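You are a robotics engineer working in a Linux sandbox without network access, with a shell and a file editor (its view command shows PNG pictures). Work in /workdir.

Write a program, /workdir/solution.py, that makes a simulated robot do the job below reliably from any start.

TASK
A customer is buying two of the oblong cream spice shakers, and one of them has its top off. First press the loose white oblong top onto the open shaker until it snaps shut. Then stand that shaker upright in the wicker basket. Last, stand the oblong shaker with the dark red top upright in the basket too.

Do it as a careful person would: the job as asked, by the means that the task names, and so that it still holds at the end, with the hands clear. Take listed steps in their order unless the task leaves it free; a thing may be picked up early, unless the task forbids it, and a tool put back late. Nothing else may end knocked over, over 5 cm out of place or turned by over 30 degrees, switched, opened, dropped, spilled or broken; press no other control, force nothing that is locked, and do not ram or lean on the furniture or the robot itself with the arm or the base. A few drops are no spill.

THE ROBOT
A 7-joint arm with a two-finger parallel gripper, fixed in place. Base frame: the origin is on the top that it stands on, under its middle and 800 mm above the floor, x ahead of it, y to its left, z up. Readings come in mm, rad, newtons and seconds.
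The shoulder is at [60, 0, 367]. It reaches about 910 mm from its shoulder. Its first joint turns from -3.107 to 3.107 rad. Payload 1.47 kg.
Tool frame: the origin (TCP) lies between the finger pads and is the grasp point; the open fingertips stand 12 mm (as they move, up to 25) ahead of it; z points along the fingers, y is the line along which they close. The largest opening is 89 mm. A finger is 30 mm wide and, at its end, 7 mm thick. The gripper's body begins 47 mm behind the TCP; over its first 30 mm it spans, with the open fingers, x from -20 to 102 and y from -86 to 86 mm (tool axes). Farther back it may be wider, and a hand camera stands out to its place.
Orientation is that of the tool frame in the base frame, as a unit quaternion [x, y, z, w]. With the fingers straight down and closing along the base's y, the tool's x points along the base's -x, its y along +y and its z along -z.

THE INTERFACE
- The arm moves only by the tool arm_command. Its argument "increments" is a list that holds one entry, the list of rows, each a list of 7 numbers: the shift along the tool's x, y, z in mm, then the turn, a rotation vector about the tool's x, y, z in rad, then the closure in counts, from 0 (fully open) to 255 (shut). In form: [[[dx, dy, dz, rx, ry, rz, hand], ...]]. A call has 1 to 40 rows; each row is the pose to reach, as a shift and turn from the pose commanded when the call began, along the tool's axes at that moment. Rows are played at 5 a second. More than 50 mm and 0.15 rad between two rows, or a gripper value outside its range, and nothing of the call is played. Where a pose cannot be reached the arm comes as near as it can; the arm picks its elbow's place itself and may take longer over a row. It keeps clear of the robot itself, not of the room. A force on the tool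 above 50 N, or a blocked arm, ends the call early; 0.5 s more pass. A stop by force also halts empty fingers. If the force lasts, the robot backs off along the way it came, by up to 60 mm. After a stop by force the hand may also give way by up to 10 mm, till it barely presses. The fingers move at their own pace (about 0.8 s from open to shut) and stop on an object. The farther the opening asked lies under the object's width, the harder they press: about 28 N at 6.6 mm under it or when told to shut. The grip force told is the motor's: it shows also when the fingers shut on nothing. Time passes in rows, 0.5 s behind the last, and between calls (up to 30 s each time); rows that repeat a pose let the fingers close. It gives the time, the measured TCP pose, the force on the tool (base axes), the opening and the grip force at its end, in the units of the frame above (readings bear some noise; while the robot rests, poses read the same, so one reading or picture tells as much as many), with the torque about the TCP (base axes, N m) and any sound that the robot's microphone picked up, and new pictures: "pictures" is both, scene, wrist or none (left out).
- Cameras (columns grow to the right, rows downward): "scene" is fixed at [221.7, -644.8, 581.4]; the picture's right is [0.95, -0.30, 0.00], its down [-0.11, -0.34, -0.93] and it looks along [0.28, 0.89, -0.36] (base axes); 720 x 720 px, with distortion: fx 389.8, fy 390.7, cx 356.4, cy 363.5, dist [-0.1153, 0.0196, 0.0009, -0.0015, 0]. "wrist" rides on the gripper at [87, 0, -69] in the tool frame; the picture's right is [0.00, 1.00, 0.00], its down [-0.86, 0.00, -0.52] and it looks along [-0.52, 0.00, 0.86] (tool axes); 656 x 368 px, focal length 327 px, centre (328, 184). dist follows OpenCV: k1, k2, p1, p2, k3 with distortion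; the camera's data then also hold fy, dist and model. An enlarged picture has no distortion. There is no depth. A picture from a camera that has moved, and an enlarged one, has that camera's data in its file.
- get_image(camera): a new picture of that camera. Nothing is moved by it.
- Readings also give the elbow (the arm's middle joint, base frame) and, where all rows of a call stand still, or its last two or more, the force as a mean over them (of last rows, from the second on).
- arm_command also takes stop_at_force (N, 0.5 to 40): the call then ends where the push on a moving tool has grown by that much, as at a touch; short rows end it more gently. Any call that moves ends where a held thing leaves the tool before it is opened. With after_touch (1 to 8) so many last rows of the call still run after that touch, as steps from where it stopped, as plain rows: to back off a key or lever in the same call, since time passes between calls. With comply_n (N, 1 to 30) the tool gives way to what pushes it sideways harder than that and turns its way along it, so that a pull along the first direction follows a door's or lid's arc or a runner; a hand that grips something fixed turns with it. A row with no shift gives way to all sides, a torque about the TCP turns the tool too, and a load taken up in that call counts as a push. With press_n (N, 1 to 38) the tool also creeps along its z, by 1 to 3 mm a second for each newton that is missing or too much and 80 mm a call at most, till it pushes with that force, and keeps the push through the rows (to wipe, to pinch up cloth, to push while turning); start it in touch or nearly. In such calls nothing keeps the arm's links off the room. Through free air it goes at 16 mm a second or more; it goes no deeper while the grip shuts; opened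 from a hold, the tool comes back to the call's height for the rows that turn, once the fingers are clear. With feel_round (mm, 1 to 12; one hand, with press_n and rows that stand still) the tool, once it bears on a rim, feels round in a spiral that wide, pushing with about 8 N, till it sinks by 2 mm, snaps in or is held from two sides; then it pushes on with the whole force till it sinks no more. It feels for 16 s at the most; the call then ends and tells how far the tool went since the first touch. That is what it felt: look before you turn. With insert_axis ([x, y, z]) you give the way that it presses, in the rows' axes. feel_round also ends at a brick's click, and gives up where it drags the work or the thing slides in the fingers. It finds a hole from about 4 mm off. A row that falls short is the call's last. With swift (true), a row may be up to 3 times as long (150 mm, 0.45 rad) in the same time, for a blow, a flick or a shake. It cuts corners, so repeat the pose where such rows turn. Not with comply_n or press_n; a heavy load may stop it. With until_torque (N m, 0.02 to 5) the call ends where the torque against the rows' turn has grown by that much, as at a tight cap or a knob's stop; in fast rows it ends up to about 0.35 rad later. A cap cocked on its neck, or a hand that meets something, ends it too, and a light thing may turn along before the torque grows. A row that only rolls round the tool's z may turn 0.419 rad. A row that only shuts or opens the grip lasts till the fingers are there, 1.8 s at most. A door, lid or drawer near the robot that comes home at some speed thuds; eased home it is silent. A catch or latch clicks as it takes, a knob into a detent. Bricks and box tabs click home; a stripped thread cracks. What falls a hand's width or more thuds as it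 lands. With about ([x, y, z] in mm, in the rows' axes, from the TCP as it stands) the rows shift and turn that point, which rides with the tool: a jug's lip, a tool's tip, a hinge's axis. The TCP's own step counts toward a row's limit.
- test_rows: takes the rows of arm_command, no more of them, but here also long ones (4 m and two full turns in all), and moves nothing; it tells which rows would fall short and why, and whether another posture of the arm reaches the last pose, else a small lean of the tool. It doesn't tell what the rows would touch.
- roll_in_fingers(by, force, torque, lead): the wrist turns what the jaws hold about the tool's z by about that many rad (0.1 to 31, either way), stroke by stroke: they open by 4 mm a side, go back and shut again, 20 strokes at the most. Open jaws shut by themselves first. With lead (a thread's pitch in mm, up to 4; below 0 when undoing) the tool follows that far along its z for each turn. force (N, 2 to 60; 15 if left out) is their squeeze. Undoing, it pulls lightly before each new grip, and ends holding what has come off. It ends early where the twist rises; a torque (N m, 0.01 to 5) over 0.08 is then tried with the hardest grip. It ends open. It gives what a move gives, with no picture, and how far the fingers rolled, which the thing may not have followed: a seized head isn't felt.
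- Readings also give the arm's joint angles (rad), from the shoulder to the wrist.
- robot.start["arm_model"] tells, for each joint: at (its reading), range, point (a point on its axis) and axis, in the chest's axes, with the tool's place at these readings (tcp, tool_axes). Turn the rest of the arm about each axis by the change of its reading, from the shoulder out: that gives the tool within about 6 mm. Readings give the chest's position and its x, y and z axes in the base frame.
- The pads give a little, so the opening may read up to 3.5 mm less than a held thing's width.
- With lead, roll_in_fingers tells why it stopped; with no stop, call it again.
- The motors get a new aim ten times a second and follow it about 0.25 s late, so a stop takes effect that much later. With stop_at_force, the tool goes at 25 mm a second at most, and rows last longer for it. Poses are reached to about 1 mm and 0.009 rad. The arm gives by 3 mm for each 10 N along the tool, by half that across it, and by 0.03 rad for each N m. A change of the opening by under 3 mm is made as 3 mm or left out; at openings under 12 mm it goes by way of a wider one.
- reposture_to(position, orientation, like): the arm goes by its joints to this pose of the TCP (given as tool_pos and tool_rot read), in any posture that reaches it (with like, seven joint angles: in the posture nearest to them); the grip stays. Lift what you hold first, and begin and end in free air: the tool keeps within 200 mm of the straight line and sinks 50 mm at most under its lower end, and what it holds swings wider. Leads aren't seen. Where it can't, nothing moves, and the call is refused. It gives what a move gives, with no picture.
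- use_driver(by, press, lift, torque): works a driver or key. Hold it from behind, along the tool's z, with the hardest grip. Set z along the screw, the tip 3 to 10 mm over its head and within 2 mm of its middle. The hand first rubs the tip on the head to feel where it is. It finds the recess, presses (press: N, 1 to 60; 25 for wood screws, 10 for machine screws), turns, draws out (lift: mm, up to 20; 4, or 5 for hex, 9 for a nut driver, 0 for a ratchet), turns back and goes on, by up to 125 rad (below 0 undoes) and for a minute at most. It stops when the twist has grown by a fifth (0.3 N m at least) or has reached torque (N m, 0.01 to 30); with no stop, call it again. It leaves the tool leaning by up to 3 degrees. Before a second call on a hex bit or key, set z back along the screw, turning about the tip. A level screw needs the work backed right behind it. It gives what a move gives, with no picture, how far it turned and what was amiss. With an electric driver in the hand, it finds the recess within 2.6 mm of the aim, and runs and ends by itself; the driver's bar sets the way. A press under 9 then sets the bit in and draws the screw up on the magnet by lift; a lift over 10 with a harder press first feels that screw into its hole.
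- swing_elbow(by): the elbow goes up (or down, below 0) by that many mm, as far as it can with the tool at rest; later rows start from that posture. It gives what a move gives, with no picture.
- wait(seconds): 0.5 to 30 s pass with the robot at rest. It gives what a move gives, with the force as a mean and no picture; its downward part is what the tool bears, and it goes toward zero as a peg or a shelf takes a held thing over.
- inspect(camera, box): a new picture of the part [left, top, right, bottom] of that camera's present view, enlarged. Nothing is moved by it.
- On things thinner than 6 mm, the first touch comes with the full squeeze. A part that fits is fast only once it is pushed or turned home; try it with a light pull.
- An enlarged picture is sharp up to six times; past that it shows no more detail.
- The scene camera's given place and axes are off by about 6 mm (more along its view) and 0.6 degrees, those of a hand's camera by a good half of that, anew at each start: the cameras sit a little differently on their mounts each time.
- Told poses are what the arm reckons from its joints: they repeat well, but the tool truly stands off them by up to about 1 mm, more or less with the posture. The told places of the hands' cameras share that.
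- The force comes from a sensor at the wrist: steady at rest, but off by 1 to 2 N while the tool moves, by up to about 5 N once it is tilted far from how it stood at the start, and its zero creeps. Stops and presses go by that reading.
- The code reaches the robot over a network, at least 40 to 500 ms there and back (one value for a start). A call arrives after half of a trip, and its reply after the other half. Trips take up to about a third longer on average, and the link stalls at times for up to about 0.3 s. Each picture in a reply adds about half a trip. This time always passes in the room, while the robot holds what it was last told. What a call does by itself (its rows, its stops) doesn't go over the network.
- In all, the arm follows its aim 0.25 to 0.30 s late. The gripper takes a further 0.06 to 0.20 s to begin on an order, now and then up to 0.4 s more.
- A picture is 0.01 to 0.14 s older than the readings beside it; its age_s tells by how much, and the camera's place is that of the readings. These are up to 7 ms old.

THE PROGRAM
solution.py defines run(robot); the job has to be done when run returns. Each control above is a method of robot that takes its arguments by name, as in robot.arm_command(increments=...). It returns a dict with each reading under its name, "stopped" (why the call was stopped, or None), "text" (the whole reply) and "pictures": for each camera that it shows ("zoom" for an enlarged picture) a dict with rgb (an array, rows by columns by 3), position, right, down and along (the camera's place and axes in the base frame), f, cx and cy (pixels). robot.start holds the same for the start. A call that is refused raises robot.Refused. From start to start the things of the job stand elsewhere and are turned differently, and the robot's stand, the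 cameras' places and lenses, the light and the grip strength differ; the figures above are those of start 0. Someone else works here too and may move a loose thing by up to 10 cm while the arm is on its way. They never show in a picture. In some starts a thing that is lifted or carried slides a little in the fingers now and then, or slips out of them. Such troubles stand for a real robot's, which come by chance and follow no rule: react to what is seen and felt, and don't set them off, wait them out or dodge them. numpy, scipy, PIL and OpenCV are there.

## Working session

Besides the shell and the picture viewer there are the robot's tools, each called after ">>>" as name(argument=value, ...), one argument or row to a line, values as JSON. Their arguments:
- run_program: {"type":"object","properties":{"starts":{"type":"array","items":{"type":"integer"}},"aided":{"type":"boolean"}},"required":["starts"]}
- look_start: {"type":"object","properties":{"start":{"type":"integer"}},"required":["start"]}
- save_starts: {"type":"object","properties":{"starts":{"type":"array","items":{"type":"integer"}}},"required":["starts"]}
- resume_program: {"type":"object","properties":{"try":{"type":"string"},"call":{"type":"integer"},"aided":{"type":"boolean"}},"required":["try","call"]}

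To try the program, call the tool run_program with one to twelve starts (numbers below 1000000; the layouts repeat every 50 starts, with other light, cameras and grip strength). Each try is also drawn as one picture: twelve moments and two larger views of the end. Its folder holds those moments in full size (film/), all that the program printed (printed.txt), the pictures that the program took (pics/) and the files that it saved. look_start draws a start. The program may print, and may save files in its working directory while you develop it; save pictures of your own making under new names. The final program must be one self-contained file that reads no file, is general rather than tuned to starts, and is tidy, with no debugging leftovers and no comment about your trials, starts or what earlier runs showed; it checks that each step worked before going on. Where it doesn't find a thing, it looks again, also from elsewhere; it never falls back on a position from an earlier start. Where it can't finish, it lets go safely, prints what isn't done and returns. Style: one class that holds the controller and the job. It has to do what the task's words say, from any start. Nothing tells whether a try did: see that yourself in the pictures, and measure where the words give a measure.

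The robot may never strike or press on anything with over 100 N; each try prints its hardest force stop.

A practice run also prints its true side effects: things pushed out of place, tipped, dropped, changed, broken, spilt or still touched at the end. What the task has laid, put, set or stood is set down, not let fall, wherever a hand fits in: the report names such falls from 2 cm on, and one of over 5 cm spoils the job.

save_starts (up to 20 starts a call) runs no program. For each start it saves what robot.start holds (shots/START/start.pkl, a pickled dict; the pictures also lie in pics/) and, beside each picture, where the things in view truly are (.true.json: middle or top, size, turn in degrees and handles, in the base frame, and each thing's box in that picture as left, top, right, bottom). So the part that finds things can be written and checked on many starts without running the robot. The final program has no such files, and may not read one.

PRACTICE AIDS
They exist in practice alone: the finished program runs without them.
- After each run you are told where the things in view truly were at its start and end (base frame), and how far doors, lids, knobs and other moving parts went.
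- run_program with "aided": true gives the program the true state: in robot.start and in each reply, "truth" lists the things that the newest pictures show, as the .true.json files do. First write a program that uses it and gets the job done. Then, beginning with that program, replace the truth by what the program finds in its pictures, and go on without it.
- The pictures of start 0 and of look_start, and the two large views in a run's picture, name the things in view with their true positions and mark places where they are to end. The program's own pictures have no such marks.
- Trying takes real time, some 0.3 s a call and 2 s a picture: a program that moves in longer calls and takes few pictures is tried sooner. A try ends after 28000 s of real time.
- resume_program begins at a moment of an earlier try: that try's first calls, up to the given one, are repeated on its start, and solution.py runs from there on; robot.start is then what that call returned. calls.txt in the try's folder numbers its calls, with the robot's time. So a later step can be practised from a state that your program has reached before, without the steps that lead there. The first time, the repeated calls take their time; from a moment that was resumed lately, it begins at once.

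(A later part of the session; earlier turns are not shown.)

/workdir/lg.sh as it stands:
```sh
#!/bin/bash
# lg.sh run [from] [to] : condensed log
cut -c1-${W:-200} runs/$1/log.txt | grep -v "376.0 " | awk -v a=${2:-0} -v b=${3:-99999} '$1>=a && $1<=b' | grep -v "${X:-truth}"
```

>>> run_program(
  starts=[72,73,74,75,76,77,78,79,80,81,82,83],
  aided=true,
)

```text
start 72: the program ran to its end; ended at 296 s after 162 calls; force stops 0; side effects: none; picture: runs/019_start72/film.png
truly, at the start (base frame, mm): paprika-labeled shaker middle [860.0, -107.0, 30.0], turned 26.0 degrees; wicker basket middle [580.0, -36.0, 41.0], turned -109.0 degrees; pepper-labeled shaker middle [270.0, 20.0, 30.0], turned -90.0 degrees; pepper-labeled shaker flap middle [270.0, -4.0, 65.0], turned to -0.0 degrees (shut 0.0, open 120.0); pepper-labeled shaker top middle [270.0, 20.0, 59.0], turned -90.0 degrees; coin middle [455.0, 160.0, 1.0], turned -20.0 degrees; coin middle [500.0, 160.0, 1.0], turned -90.0 degrees; scale power switch middle [598.0, 164.0, 22.0], slid to 0.0 (shut 0.0, open 8.0); sponge middle [360.0, 180.0, 16.0]
truly, at the end (base frame, mm): paprika-labeled shaker middle [591.0, 3.0, 37.0], turned -16.0 degrees; wicker basket middle [580.0, -36.0, 41.0], turned -109.0 degrees; pepper-labeled shaker middle [567.0, -76.0, 37.0], turned 163.0 degrees; pepper-labeled shaker flap middle [545.0, -69.0, 72.0], turned to -0.0 degrees (shut 0.0, open 120.0); pepper-labeled shaker top middle [567.0, -76.0, 66.0], turned 163.0 degrees; paprika-labeled shaker flap middle [573.0, 9.0, 72.0], turned to -0.0 degrees (shut 0.0, open 120.0); paprika-labeled shaker top middle [591.0, 3.0, 66.0], turned 163.0 degrees; scale power switch middle [598.0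, 164.0, 22.0], slid to 0.0 (shut 0.0, open 8.0); coin middle [500.0, 160.0, 1.0], turned -90.0 degrees; coin middle [455.0, 160.0, 1.0], turned -20.0 degrees; kitchen scale tare button middle [720.0, 164.0, 19.0], slid to -0.0 (shut 0.0, open 2.0); sponge middle [360.0, 180.0, 16.0]; rubber stamp middle [460.0, 270.0, 39.0], turned 0.0 degrees; kitchen scale middle [665.0, 250.0, 9.0], turned 0.0 degrees
truly, parts that move: pepper-labeled shaker flap turns from 0 (shut) to 120 (open) degrees: -0 at the start, -0 to -0 on the way, -0 at the end; scale power switch slides from 0 (shut) to 8 (open) mm: 0 at the start, 0 to 0 on the way, 0 at the end; spray bottle trigger turns from 0 (shut) to 20 (open) degrees: -0 at the start, -0 to -0 on the way, -0 at the end; paprika-labeled shaker flap turns from 0 (shut) to 120 (open) degrees: -0 at the start, -0 to -0 on the way, -0 at the end; salt-labeled shaker flap turns from 0 (shut) to 120 (open) degrees: -0 at the start, -0 to -0 on the way, -0 at the end; kitchen scale tare button slides from 0 (shut) to 2 (open) mm: -0 at the start, -0 to -0 on the way, -0 at the end; cash box key turns from 0 (shut) to 90 (open) degrees: 0 at the start, 0 to 0 on the way, 0 at the end; dial turns from 0 (shut) to 355 (open) degrees: 0 at the start, 0 to 0 on the way, 0 at the end
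Done.
calls 162 time 296.2

start 73: the program ran to its end; ended at 293 s after 149 calls; force stops 0; side effects: none; picture: runs/019_start73/film.png
truly, at the start (base frame, mm): paprika-labeled shaker middle [712.0, -17.0, 30.0], turned -28.0 degrees; wicker basket middle [468.0, -39.0, 41.0], turned 21.0 degrees; pepper-labeled shaker middle [270.0, 20.0, 30.0], turned -90.0 degrees; pepper-labeled shaker flap middle [270.0, -4.0, 65.0], turned to -0.0 degrees (shut 0.0, open 120.0); pepper-labeled shaker top middle [270.0, 20.0, 59.0], turned -90.0 degrees; coin middle [455.0, 160.0, 1.0], turned -20.0 degrees; coin middle [500.0, 160.0, 1.0], turned -90.0 degrees; sponge middle [360.0, 180.0, 16.0]; scale power switch middle [598.0, 164.0, 22.0], slid to 0.0 (shut 0.0, open 8.0)
truly, at the end (base frame, mm): paprika-labeled shaker middle [504.0, -24.0, 37.0], turned -70.0 degrees; wicker basket middle [468.0, -39.0, 41.0], turned 21.0 degrees; pepper-labeled shaker middle [424.0, -52.0, 37.0], turned 110.0 degrees; pepper-labeled shaker top middle [424.0, -52.0, 66.0], turned 110.0 degrees; pepper-labeled shaker flap middle [416.0, -30.0, 72.0], turned to -0.0 degrees (shut 0.0, open 120.0); paprika-labeled shaker flap middle [498.0, -7.0, 72.0], turned to -0.0 degrees (shut 0.0, open 120.0); paprika-labeled shaker top middle [504.0, -24.0, 66.0], turned 109.0 degrees; coin middle [455.0, 160.0, 1.0], turned -20.0 degrees; coin middle [500.0, 160.0, 1.0], turned -90.0 degrees; scale power switch middle [598.0, 164.0, 22.0], slid to 0.0 (shut 0.0, open 8.0); sponge middle [360.0, 180.0, 16.0]; rubber stamp middle [460.0, 270.0, 39.0], turned 0.0 degrees; kitchen scale middle [665.0, 250.0, 9.0], turned 0.0 degrees; spray bottle middle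 [320.0, 350.0, 135.0], turned -80.0 degrees
truly, parts that move: pepper-labeled shaker flap turns from 0 (shut) to 120 (open) degrees: -0 at the start, -0 to -0 on the way, -0 at the end; scale power switch slides from 0 (shut) to 8 (open) mm: 0 at the start, 0 to 0 on the way, 0 at the end; spray bottle trigger turns from 0 (shut) to 20 (open) degrees: -0 at the start, -0 to -0 on the way, -0 at the end; paprika-labeled shaker flap turns from 0 (shut) to 120 (open) degrees: -0 at the start, -0 to -0 on the way, -0 at the end; salt-labeled shaker flap turns from 0 (shut) to 120 (open) degrees: -0 at the start, -0 to -0 on the way, -0 at the end; kitchen scale tare button slides from 0 (shut) to 2 (open) mm: -0 at the start, -0 to -0 on the way, -0 at the end; cash box key turns from 0 (shut) to 90 (open) degrees: 0 at the start, 0 to 0 on the way, 0 at the end; dial turns from 0 (shut) to 355 (open) degrees: 0 at the start, 0 to 0 on the way, 0 at the end
Done.
calls 149 time 293.0

start 74: the program ran to its end; ended at 290 s after 166 calls; force stops 0; side effects: none; picture: runs/019_start74/film.png
truly, at the start (base frame, mm): paprika-labeled shaker middle [827.0, 239.0, 30.0], turned -151.0 degrees; wicker basket middle [594.0, -47.0, 41.0], turned 166.0 degrees; pepper-labeled shaker middle [270.0, 20.0, 30.0], turned -90.0 degrees; pepper-labeled shaker flap middle [270.0, -4.0, 65.0], turned to -0.0 degrees (shut 0.0, open 120.0); pepper-labeled shaker top middle [270.0, 20.0, 59.0], turned -90.0 degrees; coin middle [455.0, 160.0, 1.0], turned -20.0 degrees; coin middle [500.0, 160.0, 1.0], turned -90.0 degrees; scale power switch middle [598.0, 164.0, 22.0], slid to 0.0 (shut 0.0, open 8.0); sponge middle [360.0, 180.0, 16.0]; rubber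 stamp middle [460.0, 270.0, 39.0], turned 0.0 degrees; kitchen scale tare button middle [720.0, 164.0, 19.0], slid to -0.0 (shut 0.0, open 2.0)
truly, at the end (base frame, mm): paprika-labeled shaker middle [633.0, -60.0, 37.0], turned -105.0 degrees; wicker basket middle [594.0, -47.0, 41.0], turned 166.0 degrees; pepper-labeled shaker middle [552.0, -37.0, 37.0], turned -106.0 degrees; pepper-labeled shaker flap middle [545.0, -60.0, 72.0], turned to -0.0 degrees (shut 0.0, open 120.0); pepper-labeled shaker top middle [552.0, -37.0, 66.0], turned -106.0 degrees; paprika-labeled shaker flap middle [628.0, -78.0, 72.0], turned to -0.0 degrees (shut 0.0, open 120.0); paprika-labeled shaker top middle [633.0, -60.0, 66.0], turned -105.0 degrees; coin middle [500.0, 160.0, 1.0], turned -90.0 degrees; scale power switch middle [598.0, 164.0, 22.0], slid to 0.0 (shut 0.0, open 8.0); coin middle [455.0, 160.0, 1.0], turned -20.0 degrees; sponge middle [360.0, 180.0, 16.0]; kitchen scale tare button middle [720.0, 164.0, 19.0], slid to -0.0 (shut 0.0, open 2.0); rubber stamp middle [460.0, 270.0, 39.0], turned 0.0 degrees; kitchen scale middle [665.0, 250.0, 9.0], turned 0.0 degrees; spray bottle middle [320.0, 350.0, 135.0], turned -80.0 degrees
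truly, parts that move: pepper-labeled shaker flap turns from 0 (shut) to 120 (open) degrees: -0 at the start, -0 to -0 on the way, -0 at the end; scale power switch slides from 0 (shut) to 8 (open) mm: 0 at the start, 0 to 0 on the way, 0 at the end; kitchen scale tare button slides from 0 (shut) to 2 (open) mm: -0 at the start, -0 to -0 on the way, -0 at the end; paprika-labeled shaker flap turns from 0 (shut) to 120 (open) degrees: -0 at the start, -0 to -0 on the way, -0 at the end; salt-labeled shaker flap turns from 0 (shut) to 120 (open) degrees: -0 at the start, -0 to -0 on the way, -0 at the end; cash box key turns from 0 (shut) to 90 (open) degrees: 0 at the start, 0 to 0 on the way, 0 at the end; dial turns from 0 (shut) to 355 (open) degrees: 0 at the start, 0 to 0 on the way, 0 at the end; cash box lid turns from 0 (shut) to 105 (open) degrees: -0 at the start, -0 to -0 on the way, -0 at the end
Done.
calls 166 time 290.1

start 75: the program ran to its end; ended at 271 s after 147 calls; force stops 0; side effects: none; picture: runs/019_start75/film.png
truly, at the start (base frame, mm): paprika-labeled shaker middle [757.0, -40.0, 30.0], turned -68.0 degrees; wicker basket middle [501.0, -41.0, 41.0], turned 178.0 degrees; pepper-labeled shaker middle [270.0, 20.0, 30.0], turned -90.0 degrees; pepper-labeled shaker flap middle [270.0, -4.0, 65.0], turned to -0.0 degrees (shut 0.0, open 120.0); pepper-labeled shaker top middle [270.0, 20.0, 59.0], turned -90.0 degrees
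truly, at the end (base frame, mm): paprika-labeled shaker middle [541.0, -44.0, 37.0], turned -94.0 degrees; wicker basket middle [501.0, -41.0, 41.0], turned 178.0 degrees; pepper-labeled shaker middle [458.0, -38.0, 37.0], turned 87.0 degrees; pepper-labeled shaker flap middle [459.0, -14.0, 72.0], turned to -0.0 degrees (shut 0.0, open 120.0); pepper-labeled shaker top middle [458.0, -38.0, 66.0], turned 87.0 degrees; paprika-labeled shaker flap middle [542.0, -26.0, 72.0], turned to -0.0 degrees (shut 0.0, open 120.0); paprika-labeled shaker top middle [541.0, -44.0, 66.0], turned 86.0 degrees; coin middle [455.0, 160.0, 1.0], turned -20.0 degrees; coin middle [500.0, 160.0, 1.0], turned -90.0 degrees; scale power switch middle [598.0, 164.0, 22.0], slid to 0.0 (shut 0.0, open 8.0); sponge middle [360.0, 180.0, 16.0]; rubber stamp middle [460.0, 270.0, 39.0], turned 0.0 degrees; kitchen scale tare button middle [720.0, 164.0, 19.0], slid to -0.0 (shut 0.0, open 2.0); kitchen scale middle [665.0, 250.0, 9.0], turned 0.0 degrees; marker cap middle [449.0, 339.0, 10.0], turned 8.0 degrees; spray bottle middle [320.0, 350.0, 135.0], turned -80.0 degrees
truly, parts that move: pepper-labeled shaker flap turns from 0 (shut) to 120 (open) degrees: -0 at the start, -0 to -0 on the way, -0 at the end; scale power switch slides from 0 (shut) to 8 (open) mm: 0 at the start, 0 to 0 on the way, 0 at the end; spray bottle trigger turns from 0 (shut) to 20 (open) degrees: -0 at the start, -0 to -0 on the way, -0 at the end; paprika-labeled shaker flap turns from 0 (shut) to 120 (open) degrees: -0 at the start, -0 to -0 on the way, -0 at the end; salt-labeled shaker flap turns from 0 (shut) to 120 (open) degrees: -0 at the start, -0 to -0 on the way, -0 at the end; kitchen scale tare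 button slides from 0 (shut) to 2 (open) mm: -0 at the start, -0 to -0 on the way, -0 at the end; cash box key turns from 0 (shut) to 90 (open) degrees: 0 at the start, 0 to 0 on the way, 0 at the end; dial turns from 0 (shut) to 355 (open) degrees: 0 at the start, 0 to 0 on the way, 0 at the end
Done.
calls 147 time 271.0

start 76: the program ran to its end; ended at 276 s after 168 calls; force stops 0; side effects: none; picture: runs/019_start76/film.png
truly, at the start (base frame, mm): paprika-labeled shaker middle [835.0, -84.0, 30.0], turned 48.0 degrees; wicker basket middle [490.0, -34.0, 41.0], turned 171.0 degrees; pepper-labeled shaker middle [270.0, 20.0, 30.0], turned -90.0 degrees; pepper-labeled shaker flap middle [270.0, -4.0, 65.0], turned to -0.0 degrees (shut 0.0, open 120.0); pepper-labeled shaker top middle [270.0, 20.0, 59.0], turned -90.0 degrees; coin middle [455.0, 160.0, 1.0], turned -20.0 degrees
truly, at the end (base frame, mm): paprika-labeled shaker middle [528.0, -44.0, 37.0], turned 80.0 degrees; wicker basket middle [490.0, -34.0, 41.0], turned 171.0 degrees; pepper-labeled shaker middle [449.0, -28.0, 37.0], turned -101.0 degrees; pepper-labeled shaker flap middle [444.0, -51.0, 72.0], turned to -0.0 degrees (shut 0.0, open 120.0); pepper-labeled shaker top middle [449.0, -28.0, 66.0], turned -101.0 degrees; paprika-labeled shaker flap middle [525.0, -62.0, 72.0], turned to -0.0 degrees (shut 0.0, open 120.0); paprika-labeled shaker top middle [528.0, -44.0, 66.0], turned -100.0 degrees; coin middle [455.0, 160.0, 1.0], turned -20.0 degrees; coin middle [500.0, 160.0, 1.0], turned -90.0 degrees; sponge middle [360.0, 180.0, 16.0]; scale power switch middle [598.0, 164.0, 22.0], slid to 0.0 (shut 0.0, open 8.0); rubber stamp middle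 [460.0, 270.0, 39.0], turned 0.0 degrees; kitchen scale tare button middle [720.0, 164.0, 19.0], slid to -0.0 (shut 0.0, open 2.0); kitchen scale middle [665.0, 250.0, 9.0], turned 0.0 degrees; spray bottle middle [320.0, 350.0, 135.0], turned -80.0 degrees; marker cap middle [449.0, 339.0, 10.0], turned 8.0 degrees
truly, parts that move: pepper-labeled shaker flap turns from 0 (shut) to 120 (open) degrees: -0 at the start, -0 to -0 on the way, -0 at the end; scale power switch slides from 0 (shut) to 8 (open) mm: 0 at the start, 0 to 0 on the way, 0 at the end; spray bottle trigger turns from 0 (shut) to 20 (open) degrees: -0 at the start, -0 to -0 on the way, -0 at the end; paprika-labeled shaker flap turns from 0 (shut) to 120 (open) degrees: -0 at the start, -0 to -0 on the way, -0 at the end; salt-labeled shaker flap turns from 0 (shut) to 120 (open) degrees: -0 at the start, -0 to -0 on the way, -0 at the end; kitchen scale tare button slides from 0 (shut) to 2 (open) mm: -0 at the start, -0 to -0 on the way, -0 at the end; cash box key turns from 0 (shut) to 90 (open) degrees: 0 at the start, 0 to 0 on the way, 0 at the end; dial turns from 0 (shut) to 355 (open) degrees: 0 at the start, 0 to 0 on the way, 0 at the end
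Done.
calls 168 time 275.6

start 77: the program ran to its end; ended at 290 s after 167 calls; force stops 0; side effects: none; picture: runs/019_start77/film.png
truly, at the start (base frame, mm): paprika-labeled shaker middle [833.0, -99.0, 30.0], turned 150.0 degrees; wicker basket middle [576.0, -44.0, 41.0], turned -161.0 degrees; pepper-labeled shaker middle [270.0, 20.0, 30.0], turned -90.0 degrees; spray bottle middle [320.0, 350.0, 135.0], turned -80.0 degrees; rubber stamp middle [460.0, 270.0, 39.0], turned 0.0 degrees; marker cap middle [449.0, 339.0, 10.0], turned 8.0 degrees; marker pen middle [442.0, 390.0, 9.0], turned 8.0 degrees; sponge middle [360.0, 180.0, 16.0]; coin middle [455.0, 160.0, 1.0], turned -20.0 degrees; coin middle [500.0, 160.0, 1.0], turned -90.0 degrees; scale power switch middle [598.0, 164.0, 22.0], slid to 0.0 (shut 0.0, open 8.0); cash box key middle [630.0, 457.0, 37.0], turned to 0.0 degrees (shut 0.0, open 90.0); kitchen scale middle [665.0, 250.0, 9.0], turned 0.0 degrees; cash box lid middle [630.0, 547.0, 76.0], turned to -0.0 degrees (shut 0.0, open 105.0); paper bag middle [250.0, 570.0, 98.0]; ink pad middle [190.0, 310.0, 7.0], turned -90.0 degrees
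truly, at the end (base frame, mm): paprika-labeled shaker middle [615.0, -32.0, 37.0], turned 106.0 degrees; wicker basket middle [576.0, -44.0, 41.0], turned -161.0 degrees; pepper-labeled shaker middle [534.0, -58.0, 37.0], turned 107.0 degrees; pepper-labeled shaker flap middle [528.0, -35.0, 72.0], turned to -0.0 degrees (shut 0.0, open 120.0); pepper-labeled shaker top middle [534.0, -58.0, 66.0], turned 107.0 degrees; paprika-labeled shaker flap middle [610.0, -14.0, 72.0], turned to -0.0 degrees (shut 0.0, open 120.0); paprika-labeled shaker top middle [615.0, -32.0, 66.0], turned 107.0 degrees; coin middle [500.0, 160.0, 1.0], turned -90.0 degrees; coin middle [455.0, 160.0, 1.0], turned -20.0 degrees; scale power switch middle [598.0, 164.0, 22.0], slid to 0.0 (shut 0.0, open 8.0); sponge middle [360.0, 180.0, 16.0]; kitchen scale tare button middle [720.0, 164.0, 19.0], slid to -0.0 (shut 0.0, open 2.0); rubber stamp middle [460.0, 270.0, 39.0], turned 0.0 degrees; kitchen scale middle [665.0, 250.0, 9.0], turned 0.0 degrees
truly, parts that move: scale power switch slides from 0 (shut) to 8 (open) mm: 0 at the start, 0 to 0 on the way, 0 at the end; cash box key turns from 0 (shut) to 90 (open) degrees: 0 at the start, 0 to 0 on the way, 0 at the end; cash box lid turns from 0 (shut) to 105 (open) degrees: -0 at the start, -0 to -0 on the way, -0 at the end; pepper-labeled shaker flap turns from 0 (shut) to 120 (open) degrees: -0 at the start, -0 to -0 on the way, -0 at the end; paprika-labeled shaker flap turns from 0 (shut) to 120 (open) degrees: -0 at the start, -0 to -0 on the way, -0 at the end; salt-labeled shaker flap turns from 0 (shut) to 120 (open) degrees: -0 at the start, -0 to -0 on the way, -0 at the end; kitchen scale tare button slides from 0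 (shut) to 2 (open) mm: -0 at the start, -0 to -0 on the way, -0 at the end; dial turns from 0 (shut) to 355 (open) degrees: 0 at the start, 0 to 0 on the way, 0 at the end
Done.
calls 167 time 289.4

start 78: the program ran to its end; ended at 340 s after 203 calls; force stops 0; side effects: none; picture: runs/019_start78/film.png
truly, at the start (base frame, mm): paprika-labeled shaker middle [772.0, -80.0, 30.0], turned 108.0 degrees; wicker basket middle [534.0, -51.0, 41.0], turned -162.0 degrees; pepper-labeled shaker middle [270.0, 20.0, 30.0], turned -90.0 degrees; spray bottle middle [320.0, 350.0, 135.0], turned -80.0 degrees; rubber stamp middle [460.0, 270.0, 39.0], turned 0.0 degrees; sponge middle [360.0, 180.0, 16.0]; coin middle [455.0, 160.0, 1.0], turned -20.0 degrees; coin middle [500.0, 160.0, 1.0], turned -90.0 degrees; marker cap middle [449.0, 339.0, 10.0], turned 8.0 degrees; pepper-labeled shaker top middle [270.0, 20.0, 59.0], turned -90.0 degrees; scale power switch middle [598.0, 164.0, 22.0], slid to 0.0 (shut 0.0, open 8.0); pepper-labeled shaker flap middle [270.0, -4.0, 65.0], turned to -0.0 degrees (shut 0.0, open 120.0); marker pen middle [442.0, 390.0, 9.0], turned 8.0 degrees; ink pad middle [190.0, 310.0, 7.0], turned -90.0 degrees; kitchen scale middle [665.0, 250.0, 9.0], turned 0.0 degrees; kitchen scale tare button middle [720.0, 164.0, 19.0], slid to -0.0 (shut 0.0, open 2.0)
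truly, at the end (base frame, mm): paprika-labeled shaker middle [575.0, -37.0, 37.0], turned 107.0 degrees; wicker basket middle [534.0, -51.0, 41.0], turned -162.0 degrees; pepper-labeled shaker middle [494.0, -62.0, 37.0], turned 106.0 degrees; pepper-labeled shaker flap middle [487.0, -39.0, 72.0], turned to -0.0 degrees (shut 0.0, open 120.0); pepper-labeled shaker top middle [494.0, -62.0, 66.0], turned 106.0 degrees; paprika-labeled shaker flap middle [569.0, -19.0, 72.0], turned to -0.0 degrees (shut 0.0, open 120.0); paprika-labeled shaker top middle [575.0, -37.0, 66.0], turned 107.0 degrees; coin middle [455.0, 160.0, 1.0], turned -20.0 degrees; coin middle [500.0, 160.0, 1.0], turned -90.0 degrees; scale power switch middle [598.0, 164.0, 22.0], slid to 0.0 (shut 0.0, open 8.0); sponge middle [360.0, 180.0, 16.0]; rubber stamp middle [460.0, 270.0, 39.0], turned 0.0 degrees; kitchen scale tare button middle [720.0, 164.0, 19.0], slid to -0.0 (shut 0.0, open 2.0); kitchen scale middle [665.0, 250.0, 9.0], turned 0.0 degrees
truly, parts that move: scale power switch slides from 0 (shut) to 8 (open) mm: 0 at the start, 0 to 0 on the way, 0 at the end; pepper-labeled shaker flap turns from 0 (shut) to 120 (open) degrees: -0 at the start, -0 to -0 on the way, -0 at the end; kitchen scale tare button slides from 0 (shut) to 2 (open) mm: -0 at the start, -0 to -0 on the way, -0 at the end; paprika-labeled shaker flap turns from 0 (shut) to 120 (open) degrees: -0 at the start, -0 to -0 on the way, -0 at the end; salt-labeled shaker flap turns from 0 (shut) to 120 (open) degrees: -0 at the start, -0 to -0 on the way, -0 at the end; cash box key turns from 0 (shut) to 90 (open) degrees: 0 at the start, 0 to 0 on the way, 0 at the end; dial turns from 0 (shut) to 355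 (open) degrees: 0 at the start, 0 to 0 on the way, 0 at the end; cash box lid turns from 0 (shut) to 105 (open) degrees: -0 at the start, -0 to -0 on the way, -0 at the end
Trouble: missed the open shaker
Done.
calls 203 time 339.6

start 79: the program ran to its end; ended at 343 s after 166 calls; force stops 0; side effects: none; picture: runs/019_start79/film.png
truly, at the start (base frame, mm): paprika-labeled shaker middle [878.0, -97.0, 30.0], turned -25.0 degrees; wicker basket middle [477.0, 1.0, 41.0], turned -178.0 degrees; pepper-labeled shaker middle [270.0, 20.0, 30.0], turned -90.0 degrees; pepper-labeled shaker flap middle [270.0, -4.0, 65.0], turned to -0.0 degrees (shut 0.0, open 120.0); pepper-labeled shaker top middle [270.0, 20.0, 59.0], turned -90.0 degrees; coin middle [455.0, 160.0, 1.0], turned -20.0 degrees; coin middle [500.0, 160.0, 1.0], turned -90.0 degrees; scale power switch middle [598.0, 164.0, 22.0], slid to 0.0 (shut 0.0, open 8.0); sponge middle [360.0, 180.0, 16.0]; rubber stamp middle [460.0, 270.0, 39.0], turned 0.0 degrees; kitchen scale tare button middle [720.0, 164.0, 19.0], slid to -0.0 (shut 0.0, open 2.0)
truly, at the end (base frame, mm): paprika-labeled shaker middle [516.0, 3.0, 37.0], turned -87.0 degrees; wicker basket middle [477.0, 1.0, 41.0], turned -178.0 degrees; pepper-labeled shaker middle [432.0, -1.0, 37.0], turned 92.0 degrees; pepper-labeled shaker flap middle [431.0, 22.0, 72.0], turned to -0.0 degrees (shut 0.0, open 120.0); pepper-labeled shaker top middle [432.0, -1.0, 66.0], turned 92.0 degrees; paprika-labeled shaker flap middle [516.0, 22.0, 72.0], turned to -0.0 degrees (shut 0.0, open 120.0); paprika-labeled shaker top middle [516.0, 3.0, 66.0], turned 92.0 degrees; coin middle [455.0, 160.0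, 1.0], turned -20.0 degrees; coin middle [500.0, 160.0, 1.0], turned -90.0 degrees; sponge middle [360.0, 180.0, 16.0]; rubber stamp middle [460.0, 270.0, 39.0], turned 0.0 degrees; kitchen scale middle [665.0, 250.0, 9.0], turned 0.0 degrees; marker cap middle [449.0, 339.0, 10.0], turned 8.0 degrees; spray bottle middle [320.0, 350.0, 135.0], turned -80.0 degrees; spray bottle trigger middle [314.0, 386.0, 225.0], turned to -0.0 degrees (shut 0.0, open 20.0)
truly, parts that move: pepper-labeled shaker flap turns from 0 (shut) to 120 (open) degrees: -0 at the start, -0 to -0 on the way, -0 at the end; scale power switch slides from 0 (shut) to 8 (open) mm: 0 at the start, 0 to 0 on the way, 0 at the end; kitchen scale tare button slides from 0 (shut) to 2 (open) mm: -0 at the start, -0 to -0 on the way, -0 at the end; spray bottle trigger turns from 0 (shut) to 20 (open) degrees: -0 at the start, -0 to -0 on the way, -0 at the end; paprika-labeled shaker flap turns from 0 (shut) to 120 (open) degrees: -0 at the start, -0 to -0 on the way, -0 at the end; salt-labeled shaker flap turns from 0 (shut) to 120 (open) degrees: -0 at the start, -0 to -0 on the way, -0 at the end; cash box key turns from 0 (shut) to 90 (open) degrees: 0 at the start, 0 to 0 on the way, 0 at the end; dial turns from 0 (shut) to 355 (open) degrees: 0 at the start, 0 to 0 on the way, 0 at the end
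Done.
calls 166 time 342.9

start 80: the program ran to its end; ended at 288 s after 170 calls; force stops 0; side effects: none; picture: runs/019_start80/film.png
truly, at the start (base frame, mm): paprika-labeled shaker middle [747.0, 482.0, 30.0], turned 98.0 degrees; wicker basket middle [469.0, 209.0, 41.0], turned 136.0 degrees; pepper-labeled shaker middle [247.0, 64.0, 30.0], turned -45.0 degrees; spray bottle trigger middle [19.0, 353.0, 225.0], turned to -0.0 degrees (shut 0.0, open 20.0); spray bottle middle [49.0, 332.0, 135.0], turned -35.0 degrees; rubber stamp middle [205.0, 375.0, 39.0], turned 45.0 degrees; sponge middle [198.0, 240.0, 16.0]; coin middle [279.0, 294.0, 1.0], turned 25.0 degrees; pepper-labeled shaker top middle [247.0, 64.0, 59.0], turned -45.0 degrees; coin middle [311.0, 325.0, 1.0], turned -45.0 degrees; pepper-labeled shaker flap middle [264.0, 47.0, 65.0], turned to -0.0 degrees (shut 0.0, open 120.0); marker cap middle [148.0, 416.0, 10.0], turned 53.0 degrees; scale power switch middle [377.0, 398.0, 22.0], slid to 0.0 (shut 0.0, open 8.0); marker pen middle [107.0, 447.0, 9.0], turned 53.0 degrees; ink pad middle [-14.0, 212.0, 7.0], turned -45.0 degrees; kitchen scale middle [364.0, 506.0, 9.0], turned 45.0 degrees
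truly, at the end (base frame, mm): paprika-labeled shaker middle [498.0, 179.0, 37.0], turned 46.0 degrees; wicker basket middle [469.0, 209.0, 41.0], turned 136.0 degrees; pepper-labeled shaker middle [439.0, 236.0, 37.0], turned 47.0 degrees; pepper-labeled shaker top middle [439.0, 236.0, 66.0], turned 47.0 degrees; pepper-labeled shaker flap middle [455.0, 253.0, 72.0], turned to -0.0 degrees (shut 0.0, open 120.0); paprika-labeled shaker flap middle [511.0, 193.0, 72.0], turned to -0.0 degrees (shut 0.0, open 120.0); paprika-labeled shaker top middle [498.0, 179.0, 66.0], turned 46.0 degrees; coin middle [311.0, 325.0, 1.0], turned -45.0 degrees; scale power switch middle [377.0, 398.0, 22.0], slid to 0.0 (shut 0.0, open 8.0); coin middle [279.0, 294.0, 1.0], turned 25.0 degrees; sponge middle [198.0, 240.0, 16.0]; rubber stamp middle [205.0, 375.0, 39.0], turned 45.0 degrees; kitchen scale tare button middle [464.0, 484.0, 19.0], slid to -0.0 (shut 0.0, open 2.0); kitchen scale middle [364.0, 506.0, 9.0], turned 45.0 degrees; marker cap middle [148.0, 416.0, 10.0], turned 53.0 degrees; spray bottle middle [49.0, 332.0, 135.0], turned -35.0 degrees
truly, parts that move: spray bottle trigger turns from 0 (shut) to 20 (open) degrees: -0 at the start, -0 to -0 on the way, -0 at the end; pepper-labeled shaker flap turns from 0 (shut) to 120 (open) degrees: -0 at the start, -0 to -0 on the way, -0 at the end; scale power switch slides from 0 (shut) to 8 (open) mm: 0 at the start, 0 to 0 on the way, 0 at the end; paprika-labeled shaker flap turns from 0 (shut) to 120 (open) degrees: -0 at the start, -0 to -0 on the way, -0 at the end; salt-labeled shaker flap turns from 0 (shut) to 120 (open) degrees: -0 at the start, -0 to -0 on the way, -0 at the end; kitchen scale tare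 button slides from 0 (shut) to 2 (open) mm: -0 at the start, -0 to -0 on the way, -0 at the end
Done.
calls 170 time 287.5

start 81: the program ran to its end; ended at 254 s after 145 calls; force stops 0; side effects: none; picture: runs/019_start81/film.png
truly, at the start (base frame, mm): paprika-labeled shaker middle [738.0, 89.0, 30.0], turned -103.0 degrees; wicker basket middle [500.0, 0.0, 41.0], turned 0.0 degrees; pepper-labeled shaker middle [270.0, 20.0, 30.0], turned -90.0 degrees; spray bottle trigger middle [314.0, 386.0, 225.0], turned to -0.0 degrees (shut 0.0, open 20.0); spray bottle middle [320.0, 350.0, 135.0], turned -80.0 degrees; paper bag middle [250.0, 570.0, 98.0]; marker pen middle [442.0, 390.0, 9.0], turned 8.0 degrees; marker cap middle [449.0, 339.0, 10.0], turned 8.0 degrees; rubber stamp middle [460.0, 270.0, 39.0], turned 0.0 degrees; price card middle [195.0, 435.0, 0.0], turned 0.0 degrees; sponge middle [360.0, 180.0, 16.0]; ink pad middle [190.0, 310.0, 7.0], turned -90.0 degrees; cash box lid middle [630.0, 547.0, 76.0], turned to -0.0 degrees (shut 0.0, open 105.0); cash box key middle [630.0, 457.0, 37.0], turned to 0.0 degrees (shut 0.0, open 90.0)
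truly, at the end (base frame, mm): paprika-labeled shaker middle [539.0, 0.0, 37.0], turned 91.0 degrees; wicker basket middle [500.0, 0.0, 41.0], turned 0.0 degrees; pepper-labeled shaker middle [457.0, -1.0, 37.0], turned 91.0 degrees; pepper-labeled shaker flap middle [457.0, 23.0, 72.0], turned to -0.0 degrees (shut 0.0, open 120.0); pepper-labeled shaker top middle [457.0, -1.0, 66.0], turned 91.0 degrees; paprika-labeled shaker flap middle [540.0, -18.0, 72.0], turned to -0.0 degrees (shut 0.0, open 120.0); paprika-labeled shaker top middle [539.0, 0.0, 66.0], turned -89.0 degrees; coin middle [455.0, 160.0, 1.0], turned -20.0 degrees; coin middle [500.0, 160.0, 1.0], turned -90.0 degrees; sponge middle [360.0, 180.0, 16.0]; scale power switch middle [598.0, 164.0, 22.0], slid to 0.0 (shut 0.0, open 8.0); rubber stamp middle [460.0, 270.0, 39.0], turned 0.0 degrees; kitchen scale middle [665.0, 250.0, 9.0], turned 0.0 degrees; marker cap middle [449.0, 339.0, 10.0], turned 8.0 degrees; spray bottle middle [320.0, 350.0, 135.0], turned -80.0 degrees; spray bottle trigger middle [314.0, 386.0, 225.0], turned to -0.0 degrees (shut 0.0, open 20.0)
truly, parts that move: spray bottle trigger turns from 0 (shut) to 20 (open) degrees: -0 at the start, -0 to -0 on the way, -0 at the end; cash box lid turns from 0 (shut) to 105 (open) degrees: -0 at the start, -0 to -0 on the way, -0 at the end; cash box key turns from 0 (shut) to 90 (open) degrees: 0 at the start, 0 to 0 on the way, 0 at the end; pepper-labeled shaker flap turns from 0 (shut) to 120 (open) degrees: -0 at the start, -0 to -0 on the way, -0 at the end; scale power switch slides from 0 (shut) to 8 (open) mm: 0 at the start, 0 to 0 on the way, 0 at the end; paprika-labeled shaker flap turns from 0 (shut) to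 120 (open) degrees: -0 at the start, -0 to -0 on the way, -0 at the end; salt-labeled shaker flap turns from 0 (shut) to 120 (open) degrees: -0 at the start, -0 to -0 on the way, -0 at the end; kitchen scale tare button slides from 0 (shut) to 2 (open) mm: -0 at the start, -0 to -0 on the way, -0 at the end
Done.
calls 145 time 253.6

start 82: the program ran to its end; ended at 296 s after 182 calls; force stops 0; side effects: none; picture: runs/019_start82/film.png
truly, at the start (base frame, mm): paprika-labeled shaker middle [828.0, 193.0, 30.0], turned -45.0 degrees; wicker basket middle [474.0, -20.0, 41.0], turned 7.0 degrees; pepper-labeled shaker middle [270.0, 20.0, 30.0], turned -90.0 degrees; pepper-labeled shaker top middle [270.0, 20.0, 59.0], turned -90.0 degrees; pepper-labeled shaker flap middle [270.0, -4.0, 65.0], turned to -0.0 degrees (shut 0.0, open 120.0); sponge middle [360.0, 180.0, 16.0]; spray bottle middle [320.0, 350.0, 135.0], turned -80.0 degrees; coin middle [455.0, 160.0, 1.0], turned -20.0 degrees; rubber stamp middle [460.0, 270.0, 39.0], turned 0.0 degrees; coin middle [500.0, 160.0, 1.0], turned -90.0 degrees; scale power switch middle [598.0, 164.0, 22.0], slid to 0.0 (shut 0.0, open 8.0); marker cap middle [449.0, 339.0, 10.0], turned 8.0 degrees
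truly, at the end (base frame, mm): paprika-labeled shaker middle [514.0, -13.0, 37.0], turned -79.0 degrees; wicker basket middle [474.0, -20.0, 41.0], turned 7.0 degrees; pepper-labeled shaker middle [432.0, -27.0, 37.0], turned 100.0 degrees; pepper-labeled shaker flap middle [428.0, -3.0, 72.0], turned to -0.0 degrees (shut 0.0, open 120.0); pepper-labeled shaker top middle [432.0, -27.0, 66.0], turned 100.0 degrees; paprika-labeled shaker flap middle [517.0, -32.0, 72.0], turned to -0.0 degrees (shut 0.0, open 120.0); paprika-labeled shaker top middle [514.0, -13.0, 66.0], turned -80.0 degrees; coin middle [455.0, 160.0, 1.0], turned -20.0 degrees; coin middle [500.0, 160.0, 1.0], turned -90.0 degrees; sponge middle [360.0, 180.0, 16.0]; rubber stamp middle [460.0, 270.0, 39.0], turned 0.0 degrees; kitchen scale middle [665.0, 250.0, 9.0], turned 0.0 degrees; spray bottle middle [320.0, 350.0, 135.0], turned -80.0 degrees
truly, parts that move: pepper-labeled shaker flap turns from 0 (shut) to 120 (open) degrees: -0 at the start, -0 to -0 on the way, -0 at the end; scale power switch slides from 0 (shut) to 8 (open) mm: 0 at the start, 0 to 0 on the way, 0 at the end; paprika-labeled shaker flap turns from 0 (shut) to 120 (open) degrees: -0 at the start, -0 to -0 on the way, -0 at the end; salt-labeled shaker flap turns from 0 (shut) to 120 (open) degrees: -0 at the start, -0 to -0 on the way, -0 at the end; kitchen scale tare button slides from 0 (shut) to 2 (open) mm: -0 at the start, -0 to -0 on the way, -0 at the end; cash box key turns from 0 (shut) to 90 (open) degrees: 0 at the start, 0 to 0 on the way, 0 at the end; dial turns from 0 (shut) to 355 (open) degrees: 0 at the start, 0 to 0 on the way, 0 at the end; cash box lid turns from 0 (shut) to 105 (open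) degrees: -0 at the start, -0 to -0 on the way, -0 at the end
Done.
calls 182 time 295.9

start 83: the program ran to its end; ended at 506 s after 294 calls; force stops 0; side effects: none; picture: runs/019_start83/film.png
truly, at the start (base frame, mm): paprika-labeled shaker middle [676.0, 45.0, 30.0], turned 96.0 degrees; wicker basket middle [482.0, -58.0, 41.0], turned 4.0 degrees; pepper-labeled shaker middle [270.0, 20.0, 30.0], turned -90.0 degrees; pepper-labeled shaker flap middle [270.0, -4.0, 65.0], turned to -0.0 degrees (shut 0.0, open 120.0); pepper-labeled shaker top middle [270.0, 20.0, 59.0], turned -90.0 degrees
truly, at the end (base frame, mm): paprika-labeled shaker middle [522.0, -55.0, 37.0], turned 92.0 degrees; wicker basket middle [482.0, -58.0, 41.0], turned 4.0 degrees; pepper-labeled shaker middle [439.0, -60.0, 37.0], turned 93.0 degrees; pepper-labeled shaker flap middle [438.0, -36.0, 72.0], turned to -0.0 degrees (shut 0.0, open 120.0); pepper-labeled shaker top middle [439.0, -60.0, 66.0], turned 93.0 degrees; paprika-labeled shaker flap middle [522.0, -36.0, 72.0], turned to -0.0 degrees (shut 0.0, open 120.0); paprika-labeled shaker top middle [522.0, -55.0, 66.0], turned 93.0 degrees; coin middle [455.0, 160.0, 1.0], turned -20.0 degrees; coin middle [500.0, 160.0, 1.0], turned -90.0 degrees; sponge middle [360.0, 180.0, 16.0]; scale power switch middle [598.0, 164.0, 22.0], slid to 0.0 (shut 0.0, open 8.0); rubber stamp middle [460.0, 270.0, 39.0], turned 0.0 degrees; kitchen scale tare button middle [720.0, 164.0, 19.0], slid to -0.0 (shut 0.0, open 2.0); kitchen scale middle [665.0, 250.0, 9.0], turned 0.0 degrees; spray bottle middle [320.0, 350.0, 135.0], turned -80.0 degrees
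truly, parts that move: pepper-labeled shaker flap turns from 0 (shut) to 120 (open) degrees: -0 at the start, -0 to -0 on the way, -0 at the end; scale power switch slides from 0 (shut) to 8 (open) mm: 0 at the start, 0 to 0 on the way, 0 at the end; paprika-labeled shaker flap turns from 0 (shut) to 120 (open) degrees: -0 at the start, -0 to -0 on the way, -0 at the end; salt-labeled shaker flap turns from 0 (shut) to 120 (open) degrees: -0 at the start, -0 to -0 on the way, -0 at the end; kitchen scale tare button slides from 0 (shut) to 2 (open) mm: -0 at the start, -0 to -0 on the way, -0 at the end; cash box key turns from 0 (shut) to 90 (open) degrees: 0 at the start, 0 to 0 on the way, 0 at the end; dial turns from 0 (shut) to 355 (open) degrees: 0 at the start, 0 to 0 on the way, 0 at the end; cash box lid turns from 0 (shut) to 105 (open) degrees: -0 at the start, -0 to -0 on the way, -0 at the end
Trouble: the white top slipped out of the fingers
Trouble: the top does not sink onto the rim
Trouble: the white top slipped out of the fingers
Done.
calls 294 time 505.6
```

```bash
cd /workdir && python3 sm.py 019 40 | cut -c1-420; cat slip.py; W=170 ./lg.sh 019_start78 20 45
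```

```text
019_start72 >open >top th0.42 th0.23 aim(q.99,.98) s-0.0 p+0.3 snap22 | lowq [(0.64, 'basket', '120'), (0.71, 'basket', '135'), (0.72, 'basket', '129')]
019_start73 >top th0.30 th0.74 aim(q1.00,.97) s+0.2 p-0.3 snap22 | lowq [(0.68, 'basket', '114'), (0.7, 'basket', '120'), (0.71, 'basket', '92')]
019_start74 >open >top th1.18 th0.93 aim(q.99,.86) s+0.1 p-0.2 snap22 | lowq [(0.72, 'basket', '153'), (0.73, 'basket', '122'), (0.86, 'basket', '137')]
019_start75 >top th0.60 th0.51 aim(q.99,.49) s-0.2 p-0.0 snap22 | lowq [(0.49, 'top', '63'), (0.8, 'basket', '105'), (0.82, 'basket', '114')]
019_start76 >open >top th-0.84 th-0.46 aim(q.98,.98) s+0.4 p-0.1 snap22 UNW | lowq [(0.75, 'basket', '122'), (0.76, 'basket', '155'), (0.79, 'basket', '108')]
019_start77 >open >top th0.18 th0.21 aim(q.98,.98) s+0.4 p-0.0 snap30 UNW | lowq [(0.73, 'basket', '152'), (0.75, 'basket', '124'), (0.81, 'basket', '111')]
019_start78 >open !33:missed the open shaker') >open >top th1.82 th1.71 aim(q.98,.70) s-0.2 p-0.5 snap22 | lowq [(0.7, 'top', '113'), (0.72, 'basket', '190'), (0.77, 'basket', '161')]
019_start79 >open >top th-0.20 th0.14 aim(q.98,.98) s+0.3 p-0.3 snap22 | lowq [(0.74, 'basket', '129'), (0.77, 'basket', '104'), (0.77, 'basket', '135')]
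019_start80 >open >top th2.58 th2.49 aim(q.98,.98) s+0.3 p+0.1 snap14 UNW | lowq [(0.47, 'basket', '155'), (0.6, 'basket', '127'), (0.74, 'basket', '109')]
019_start81 >top th-0.04 th0.39 aim(q.99,.98) s+0.0 p-0.3 snap22 | lowq [(0.77, 'basket', '90'), (0.78, 'basket', '113'), (0.78, 'basket', '119')]
019_start82 >open >top th0.22 th0.23 aim(q.98,.65) s+7.4 s+7.6 aim(q.98,.68) s-1.2 p-0.0 snap22 UNW | lowq [(0.65, 'top', '77'), (0.68, 'top', '95'), (0.72, 'white', '108')]
019_start83 >top th0.24 STOP37 !37:the white top slipped out of t >top th0.38 th0.38 aim(q.99,.47) s+8.0 s+7.8 aim(q.99,.24) s+6.9 s+6.7 s+6.6 aim(q.99,.25) s+7.3 s+6.8 aim(q.99,.28) s+6.9 s+6.9 !168:the top does not sink onto the STOP172 !172:the white top slipped out of t th0.41 aim(q.98,.66) s-0.6 p-0.0 snap22 UNW | lowq [(0.24, 'top', '111'), (0.25, 'top', '135'), (0.28, 'top', '153')]
from ana import *
N={'top':'paprika-labeled shaker top','white':'paprika-labeled shaker top','red':'pepper-labeled shaker top','open':'paprika-labeled shaker'}
for run in sorted(glob.glob('runs/%s_*'%sys.argv[1])):
    run=run[5:]; o=[]
    for c in calls(run)[9:]:
        j,d=load(run,c); g=j.held
        if not g or not d['truth']: continue
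        t=[t for t in d['truth'] if t['name']==N[g.kind]]
        if not t: continue
        t=t[0]; z=t['foot_top_z'][0]-(51 if g.kind in('white','red') else 0)
        e=(np.r_[t['centre'][:2],z]-j.tcp)@j.tool-g.offset
        o.append('%s(%.0f,%.0f,%.0f;%.0f,t%d)'%(g.kind[0],*e,np.degrees(S.wrap(np.radians(t['yaw'])-j.pose[3]-g.yaw,np.pi)),t['tilt']))
    print(run,*o[:5])
  21   33.5  things {'basket': '[533.1 -52.0 0.00 0.27]', 'red': '[270.5 18.6 0.00 1.57]', 'open': '[773.6 -78.1 0.00 1.89]', 'top': '[841.3 22.8 0.00 1.58]'} {shift=[3.2
  21   33.5 close_shaker
  21   33.5   locate top
  21   33.5     travel [802.7 21.6 160.9 0.03 0.55]
  24   45.2     fit top [841.3 22.8 0.00 1.58] -> [841.3 20.8 0.00 1.57] 90.1deg q=0.99
  24   45.2   locate open
  24   45.2     travel [735.2 -73.9 160.9 -0.11 0.55]
  26   49.2     fit open [773.6 -78.1 0.00 1.89] -> [773.4 -79.5 0.00 1.90] 108.8deg q=0.99
  26   49.2   shaker_may_stay
  26   49.2    = shaker_may_stay False 
  26   49.2   bring_near open
  26   49.2     pick open
  26   49.2       travel [772.3 -76.3 136.9 -1.24 0.04]
  29   54.5       fit open [773.4 -79.5 0.00 1.90] -> [772.6 -81.6 0.00 1.90] 108.6deg q=0.98
  32   60.4       *  {'stop_at_force': 6} tcp [773.5, -81.3, 73.7] F [0.0, 0.1, 1.2] w 63.3 stopped in row 7: the force on the tool changed by as much as was asked; the c
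  33   62.1     !! pick RuntimeError('missed the open shaker')
  33   62.1   !! bring_near RuntimeError('missed the open shaker')
  33   62.1 !! close_shaker RuntimeError('missed the open shaker')
  33   62.1 let_go
  35   65.2 survey
```

```bash
cd /workdir && W=170 X=zzzz ./lg.sh 019_start83 20 200 | grep -E "truth|!!|= aim|fit top|stopped" | sed 's/BK=[^;]*;//; s/RED=[^;]*//; s/the force on the tool.*//' | cut -c1-150 | uniq | head -70
```

```text
  21   35.4     truth SH=[676.0, 45.0, 30.0] 96.0deg;  TOP=[840.0, 20.0, 8.0] -90.0deg
  24   47.3       truth SH=[676.0, 45.0, 30.0] 96.0deg;  TOP=[840.0, 20.0, 8.0] -90.0deg
  24   47.3     fit top [840.9 19.3 0.00 1.57] -> [841.0 19.0 0.00 1.57] 89.7deg q=0.99
  26   50.3       truth SH=[676.0, 45.0, 30.0] 96.0deg;  TOP=[840.0, 20.0, 8.0] -90.0deg
  29   55.7           truth SH=[676.0, 45.0, 30.0] 96.0deg;  TOP=[840.0, 20.0, 8.0] -90.0deg
  29   55.7         fit top [841.0 19.0 0.00 1.57] -> [840.9 18.9 0.00 1.57] 90.2deg q=0.98
  32   61.4           *  {'stop_at_force': 3} tcp [839.5, 19.7, 16.8] F [-0.1, -0.2, 0.5] w 88.7 stopped in row 8: 
  37   68.7           *   tcp [760.1, -50.6, 36.2] F [0.0, -0.1, 0.2] w 65.9 stopped in row 5: the held thing left the tool; the commanded pose is now
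  37   68.7         !! travel RuntimeError('the white top slipped out of the fingers')
  37   68.7       !! put_down RuntimeError('the white top slipped out of the fingers')
  37   68.7     !! bring_near RuntimeError('the white top slipped out of the fingers')
  37   68.7   !! take_top RuntimeError('the white top slipped out of the fingers')
  37   68.7 !! close_shaker RuntimeError('the white top slipped out of the fingers')
  42   77.5     truth SH=[676.0, 45.0, 30.0] 96.0deg;  TOP=[819.0, -9.0, 8.0] -98.0deg
  44   80.5     truth SH=[676.0, 45.0, 30.0] 96.0deg; BK=[482.0, -58.0, 41.0] 4.0deg
  46   83.9     truth SH=[676.0, 45.0, 30.0] 96.0deg;  
  48   86.7     truth SH=[676.0, 45.0, 30.0] 96.0deg;  
  50   90.1     truth SH=[676.0, 45.0, 30.0] 96.0deg;  TOP=[819.0, -9.0, 8.0] -98.0deg
  52   93.1     truth SH=[676.0, 45.0, 30.0] 96.0deg;  TOP=[819.0, -9.0, 8.0] -98.0deg
  54   96.5     truth SH=[676.0, 45.0, 30.0] 96.0deg; BK=[482.0, -58.0, 41.0] 4.0deg
  56  100.0     truth SH=[676.0, 45.0, 30.0] 96.0deg; BK=[482.0, -58.0, 41.0] 4.0deg
  58  104.8     truth SH=[676.0, 45.0, 30.0] 96.0deg;  
  61  117.6       truth SH=[676.0, 45.0, 30.0] 96.0deg;  TOP=[819.0, -9.0, 8.0] -98.0deg
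  61  117.6     fit top [820.1 -8.6 0.00 1.43] -> [820.1 -9.3 0.00 1.42] 81.6deg q=0.99
  63  121.3       truth SH=[676.0, 45.0, 30.0] 96.0deg;  TOP=[819.0, -9.0, 8.0] -98.0deg
  66  126.6           truth SH=[676.0, 45.0, 30.0] 96.0deg;  TOP=[819.0, -9.0, 8.0] -98.0deg
  66  126.6         fit top [820.1 -9.3 0.00 1.42] -> [820.2 -9.5 0.00 1.43] 81.7deg q=0.98
  69  132.2           *  {'stop_at_force': 3} tcp [818.2, -9.2, 16.0] F [0.3, -0.7, 0.7] w 88.7 stopped in row 8: 
  77  144.4         *  {'stop_at_force': 3} tcp [757.0, -55.0, 21.9] F [-0.1, -0.1, 1.2] w 78.1 stopped in row 10: 
  83  152.5           truth SH=[676.0, 45.0, 30.0] 96.0deg;  TOP=[755.0, -55.0, 8.0] -105.0deg
  83  152.5         fit top [755.6 -55.4 0.00 1.31] -> [756.1 -55.1 0.00 1.32] 75.4deg q=0.98
  86  158.7         truth SH=[676.0, 45.0, 30.0] 96.0deg;  TOP=[755.0, -55.0, 8.0] -105.0deg
  86  158.7       fit top [756.1 -55.1 0.00 1.32] -> [755.9 -54.1 0.00 1.31] 74.9deg q=0.98
  90  166.3         *  {'stop_at_force': 3} tcp [756.2, -54.2, 18.6] F [0.7, -0.1, 0.8] w 70.9 stopped in row 9: 
  96  179.1         truth SH=[676.0, 45.0, 30.0] 96.0deg;  TOP=[672.0, 92.0, 145.0] 96.0deg
  96  179.1       fit top [673.3 90.2 137.2 -1.46] -> [669.8 98.1 137.2 -1.42] -81.4deg q=0.47
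  96  179.1      = aim_top [679.6 36.4 76.3 -1.50 0.00] 
 100  185.0     *  {'stop_at_force': 3} tcp [679.7, 36.3, 84.7] F [0.1, -0.3, 0.6] w 47.1 stopped in row 5: 
 107  192.6     *  {'stop_at_force': 3} tcp [680.3, 36.6, 84.5] F [0.1, -0.4, 0.5] w 47.1 stopped in row 5: 
 111  197.2         truth SH=[676.0, 45.0, 30.0] 96.0deg;  TOP=[675.0, 83.0, 145.0] 96.0deg
 111  197.2       fit top [672.2 89.7 137.5 -1.42] -> [672.0 92.6 137.5 -1.32] -75.4deg q=0.24
 111  197.2      = aim_top [679.6 36.2 76.3 -1.50 0.00] 
 118  206.5     *  {'stop_at_force': 3} tcp [679.8, 36.7, 83.6] F [0.0, -0.4, 0.5] w 47.1 stopped in row 6: 
 125  214.3     *  {'stop_at_force': 3} tcp [680.7, 35.6, 83.4] F [0.0, -0.3, 0.6] w 47.1 stopped in row 7: 
 131  221.3     *  {'stop_at_force': 3} tcp [679.4, 36.8, 83.3] F [0.3, -0.1, 0.8] w 47.1 stopped in row 7: 
 135  225.9         truth SH=[677.0, 45.0, 30.0] 97.0deg;  TOP=[674.0, 84.0, 146.0] 100.0deg tilt1
 135  225.9       fit top [671.5 90.3 137.8 -1.41] -> [672.0 88.9 137.8 -1.38] -79.1deg q=0.25
 135  225.9      = aim_top [681.3 36.6 76.3 -1.49 0.00] 
 142  234.8     *  {'stop_at_force': 3} tcp [681.9, 34.8, 84.0] F [0.1, -0.1, 0.7] w 47.1 stopped in row 6: 
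 149  243.6     *  {'stop_at_force': 3} tcp [680.9, 37.9, 83.5] F [0.3, -0.4, 0.7] w 47.1 stopped in row 7: 
 153  248.4         truth SH=[678.0, 45.0, 30.0] 98.0deg;  TOP=[675.0, 84.0, 146.0] 100.0deg tilt1
 153  248.4       fit top [672.3 90.1 137.0 -1.40] -> [673.0 88.5 137.0 -1.38] -79.3deg q=0.28
 153  248.4      = aim_top [682.3 36.6 76.3 -1.47 0.00] 
 160  257.4     *  {'stop_at_force': 3} tcp [684.4, 36.6, 83.6] F [0.3, -0.3, 0.5] w 47.1 stopped in row 6: 
 167  265.4     *  {'stop_at_force': 3} tcp [681.0, 36.3, 83.6] F [0.5, -0.1, 0.6] w 47.1 stopped in row 7: 
 168  266.4   !! seat_top RuntimeError('the top does not sink onto the rim')
 168  266.4 !! close_shaker RuntimeError('the top does not sink onto the rim')
 172  276.6     *  {'stop_at_force': 3} tcp [755.6, -46.7, 39.8] F [0.2, -0.3, 1.6] w 34.8 stopped in row 1: the held thing left the tool; the command
 172  276.6   !! put_down RuntimeError('the white top slipped out of the fingers')
 172  276.6 !! let_go RuntimeError('the white top slipped out of the fingers')
 177  288.5     truth SH=[679.0, 46.0, 30.0] 98.0deg;  TOP=[752.0, -52.0, 8.0] -105.0deg
 179  291.7     truth SH=[679.0, 46.0, 30.0] 98.0deg;  TOP=[752.0, -52.0, 8.0] -105.0deg
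 181  295.1     truth SH=[679.0, 46.0, 30.0] 98.0deg;  
 183  297.9     truth SH=[679.0, 46.0, 30.0] 98.0deg;  
 185  301.2     truth SH=[679.0, 46.0, 30.0] 98.0deg;  TOP=[752.0, -52.0, 8.0] -105.0deg
 187  305.9     truth SH=[679.0, 46.0, 30.0] 98.0deg;  TOP=[752.0, -52.0, 8.0] -105.0deg
 189  309.3     truth SH=[679.0, 46.0, 30.0] 98.0deg; BK=[482.0, -58.0, 41.0] 4.0deg
 191  312.7     truth SH=[679.0, 46.0, 30.0] 98.0deg; BK=[482.0, -58.0, 41.0] 4.0deg
 193  315.9     truth SH=[679.0, 46.0, 30.0] 98.0deg;  
 196  328.2       truth SH=[679.0, 46.0, 30.0] 98.0deg;  TOP=[752.0, -52.0, 8.0] -105.0deg
```

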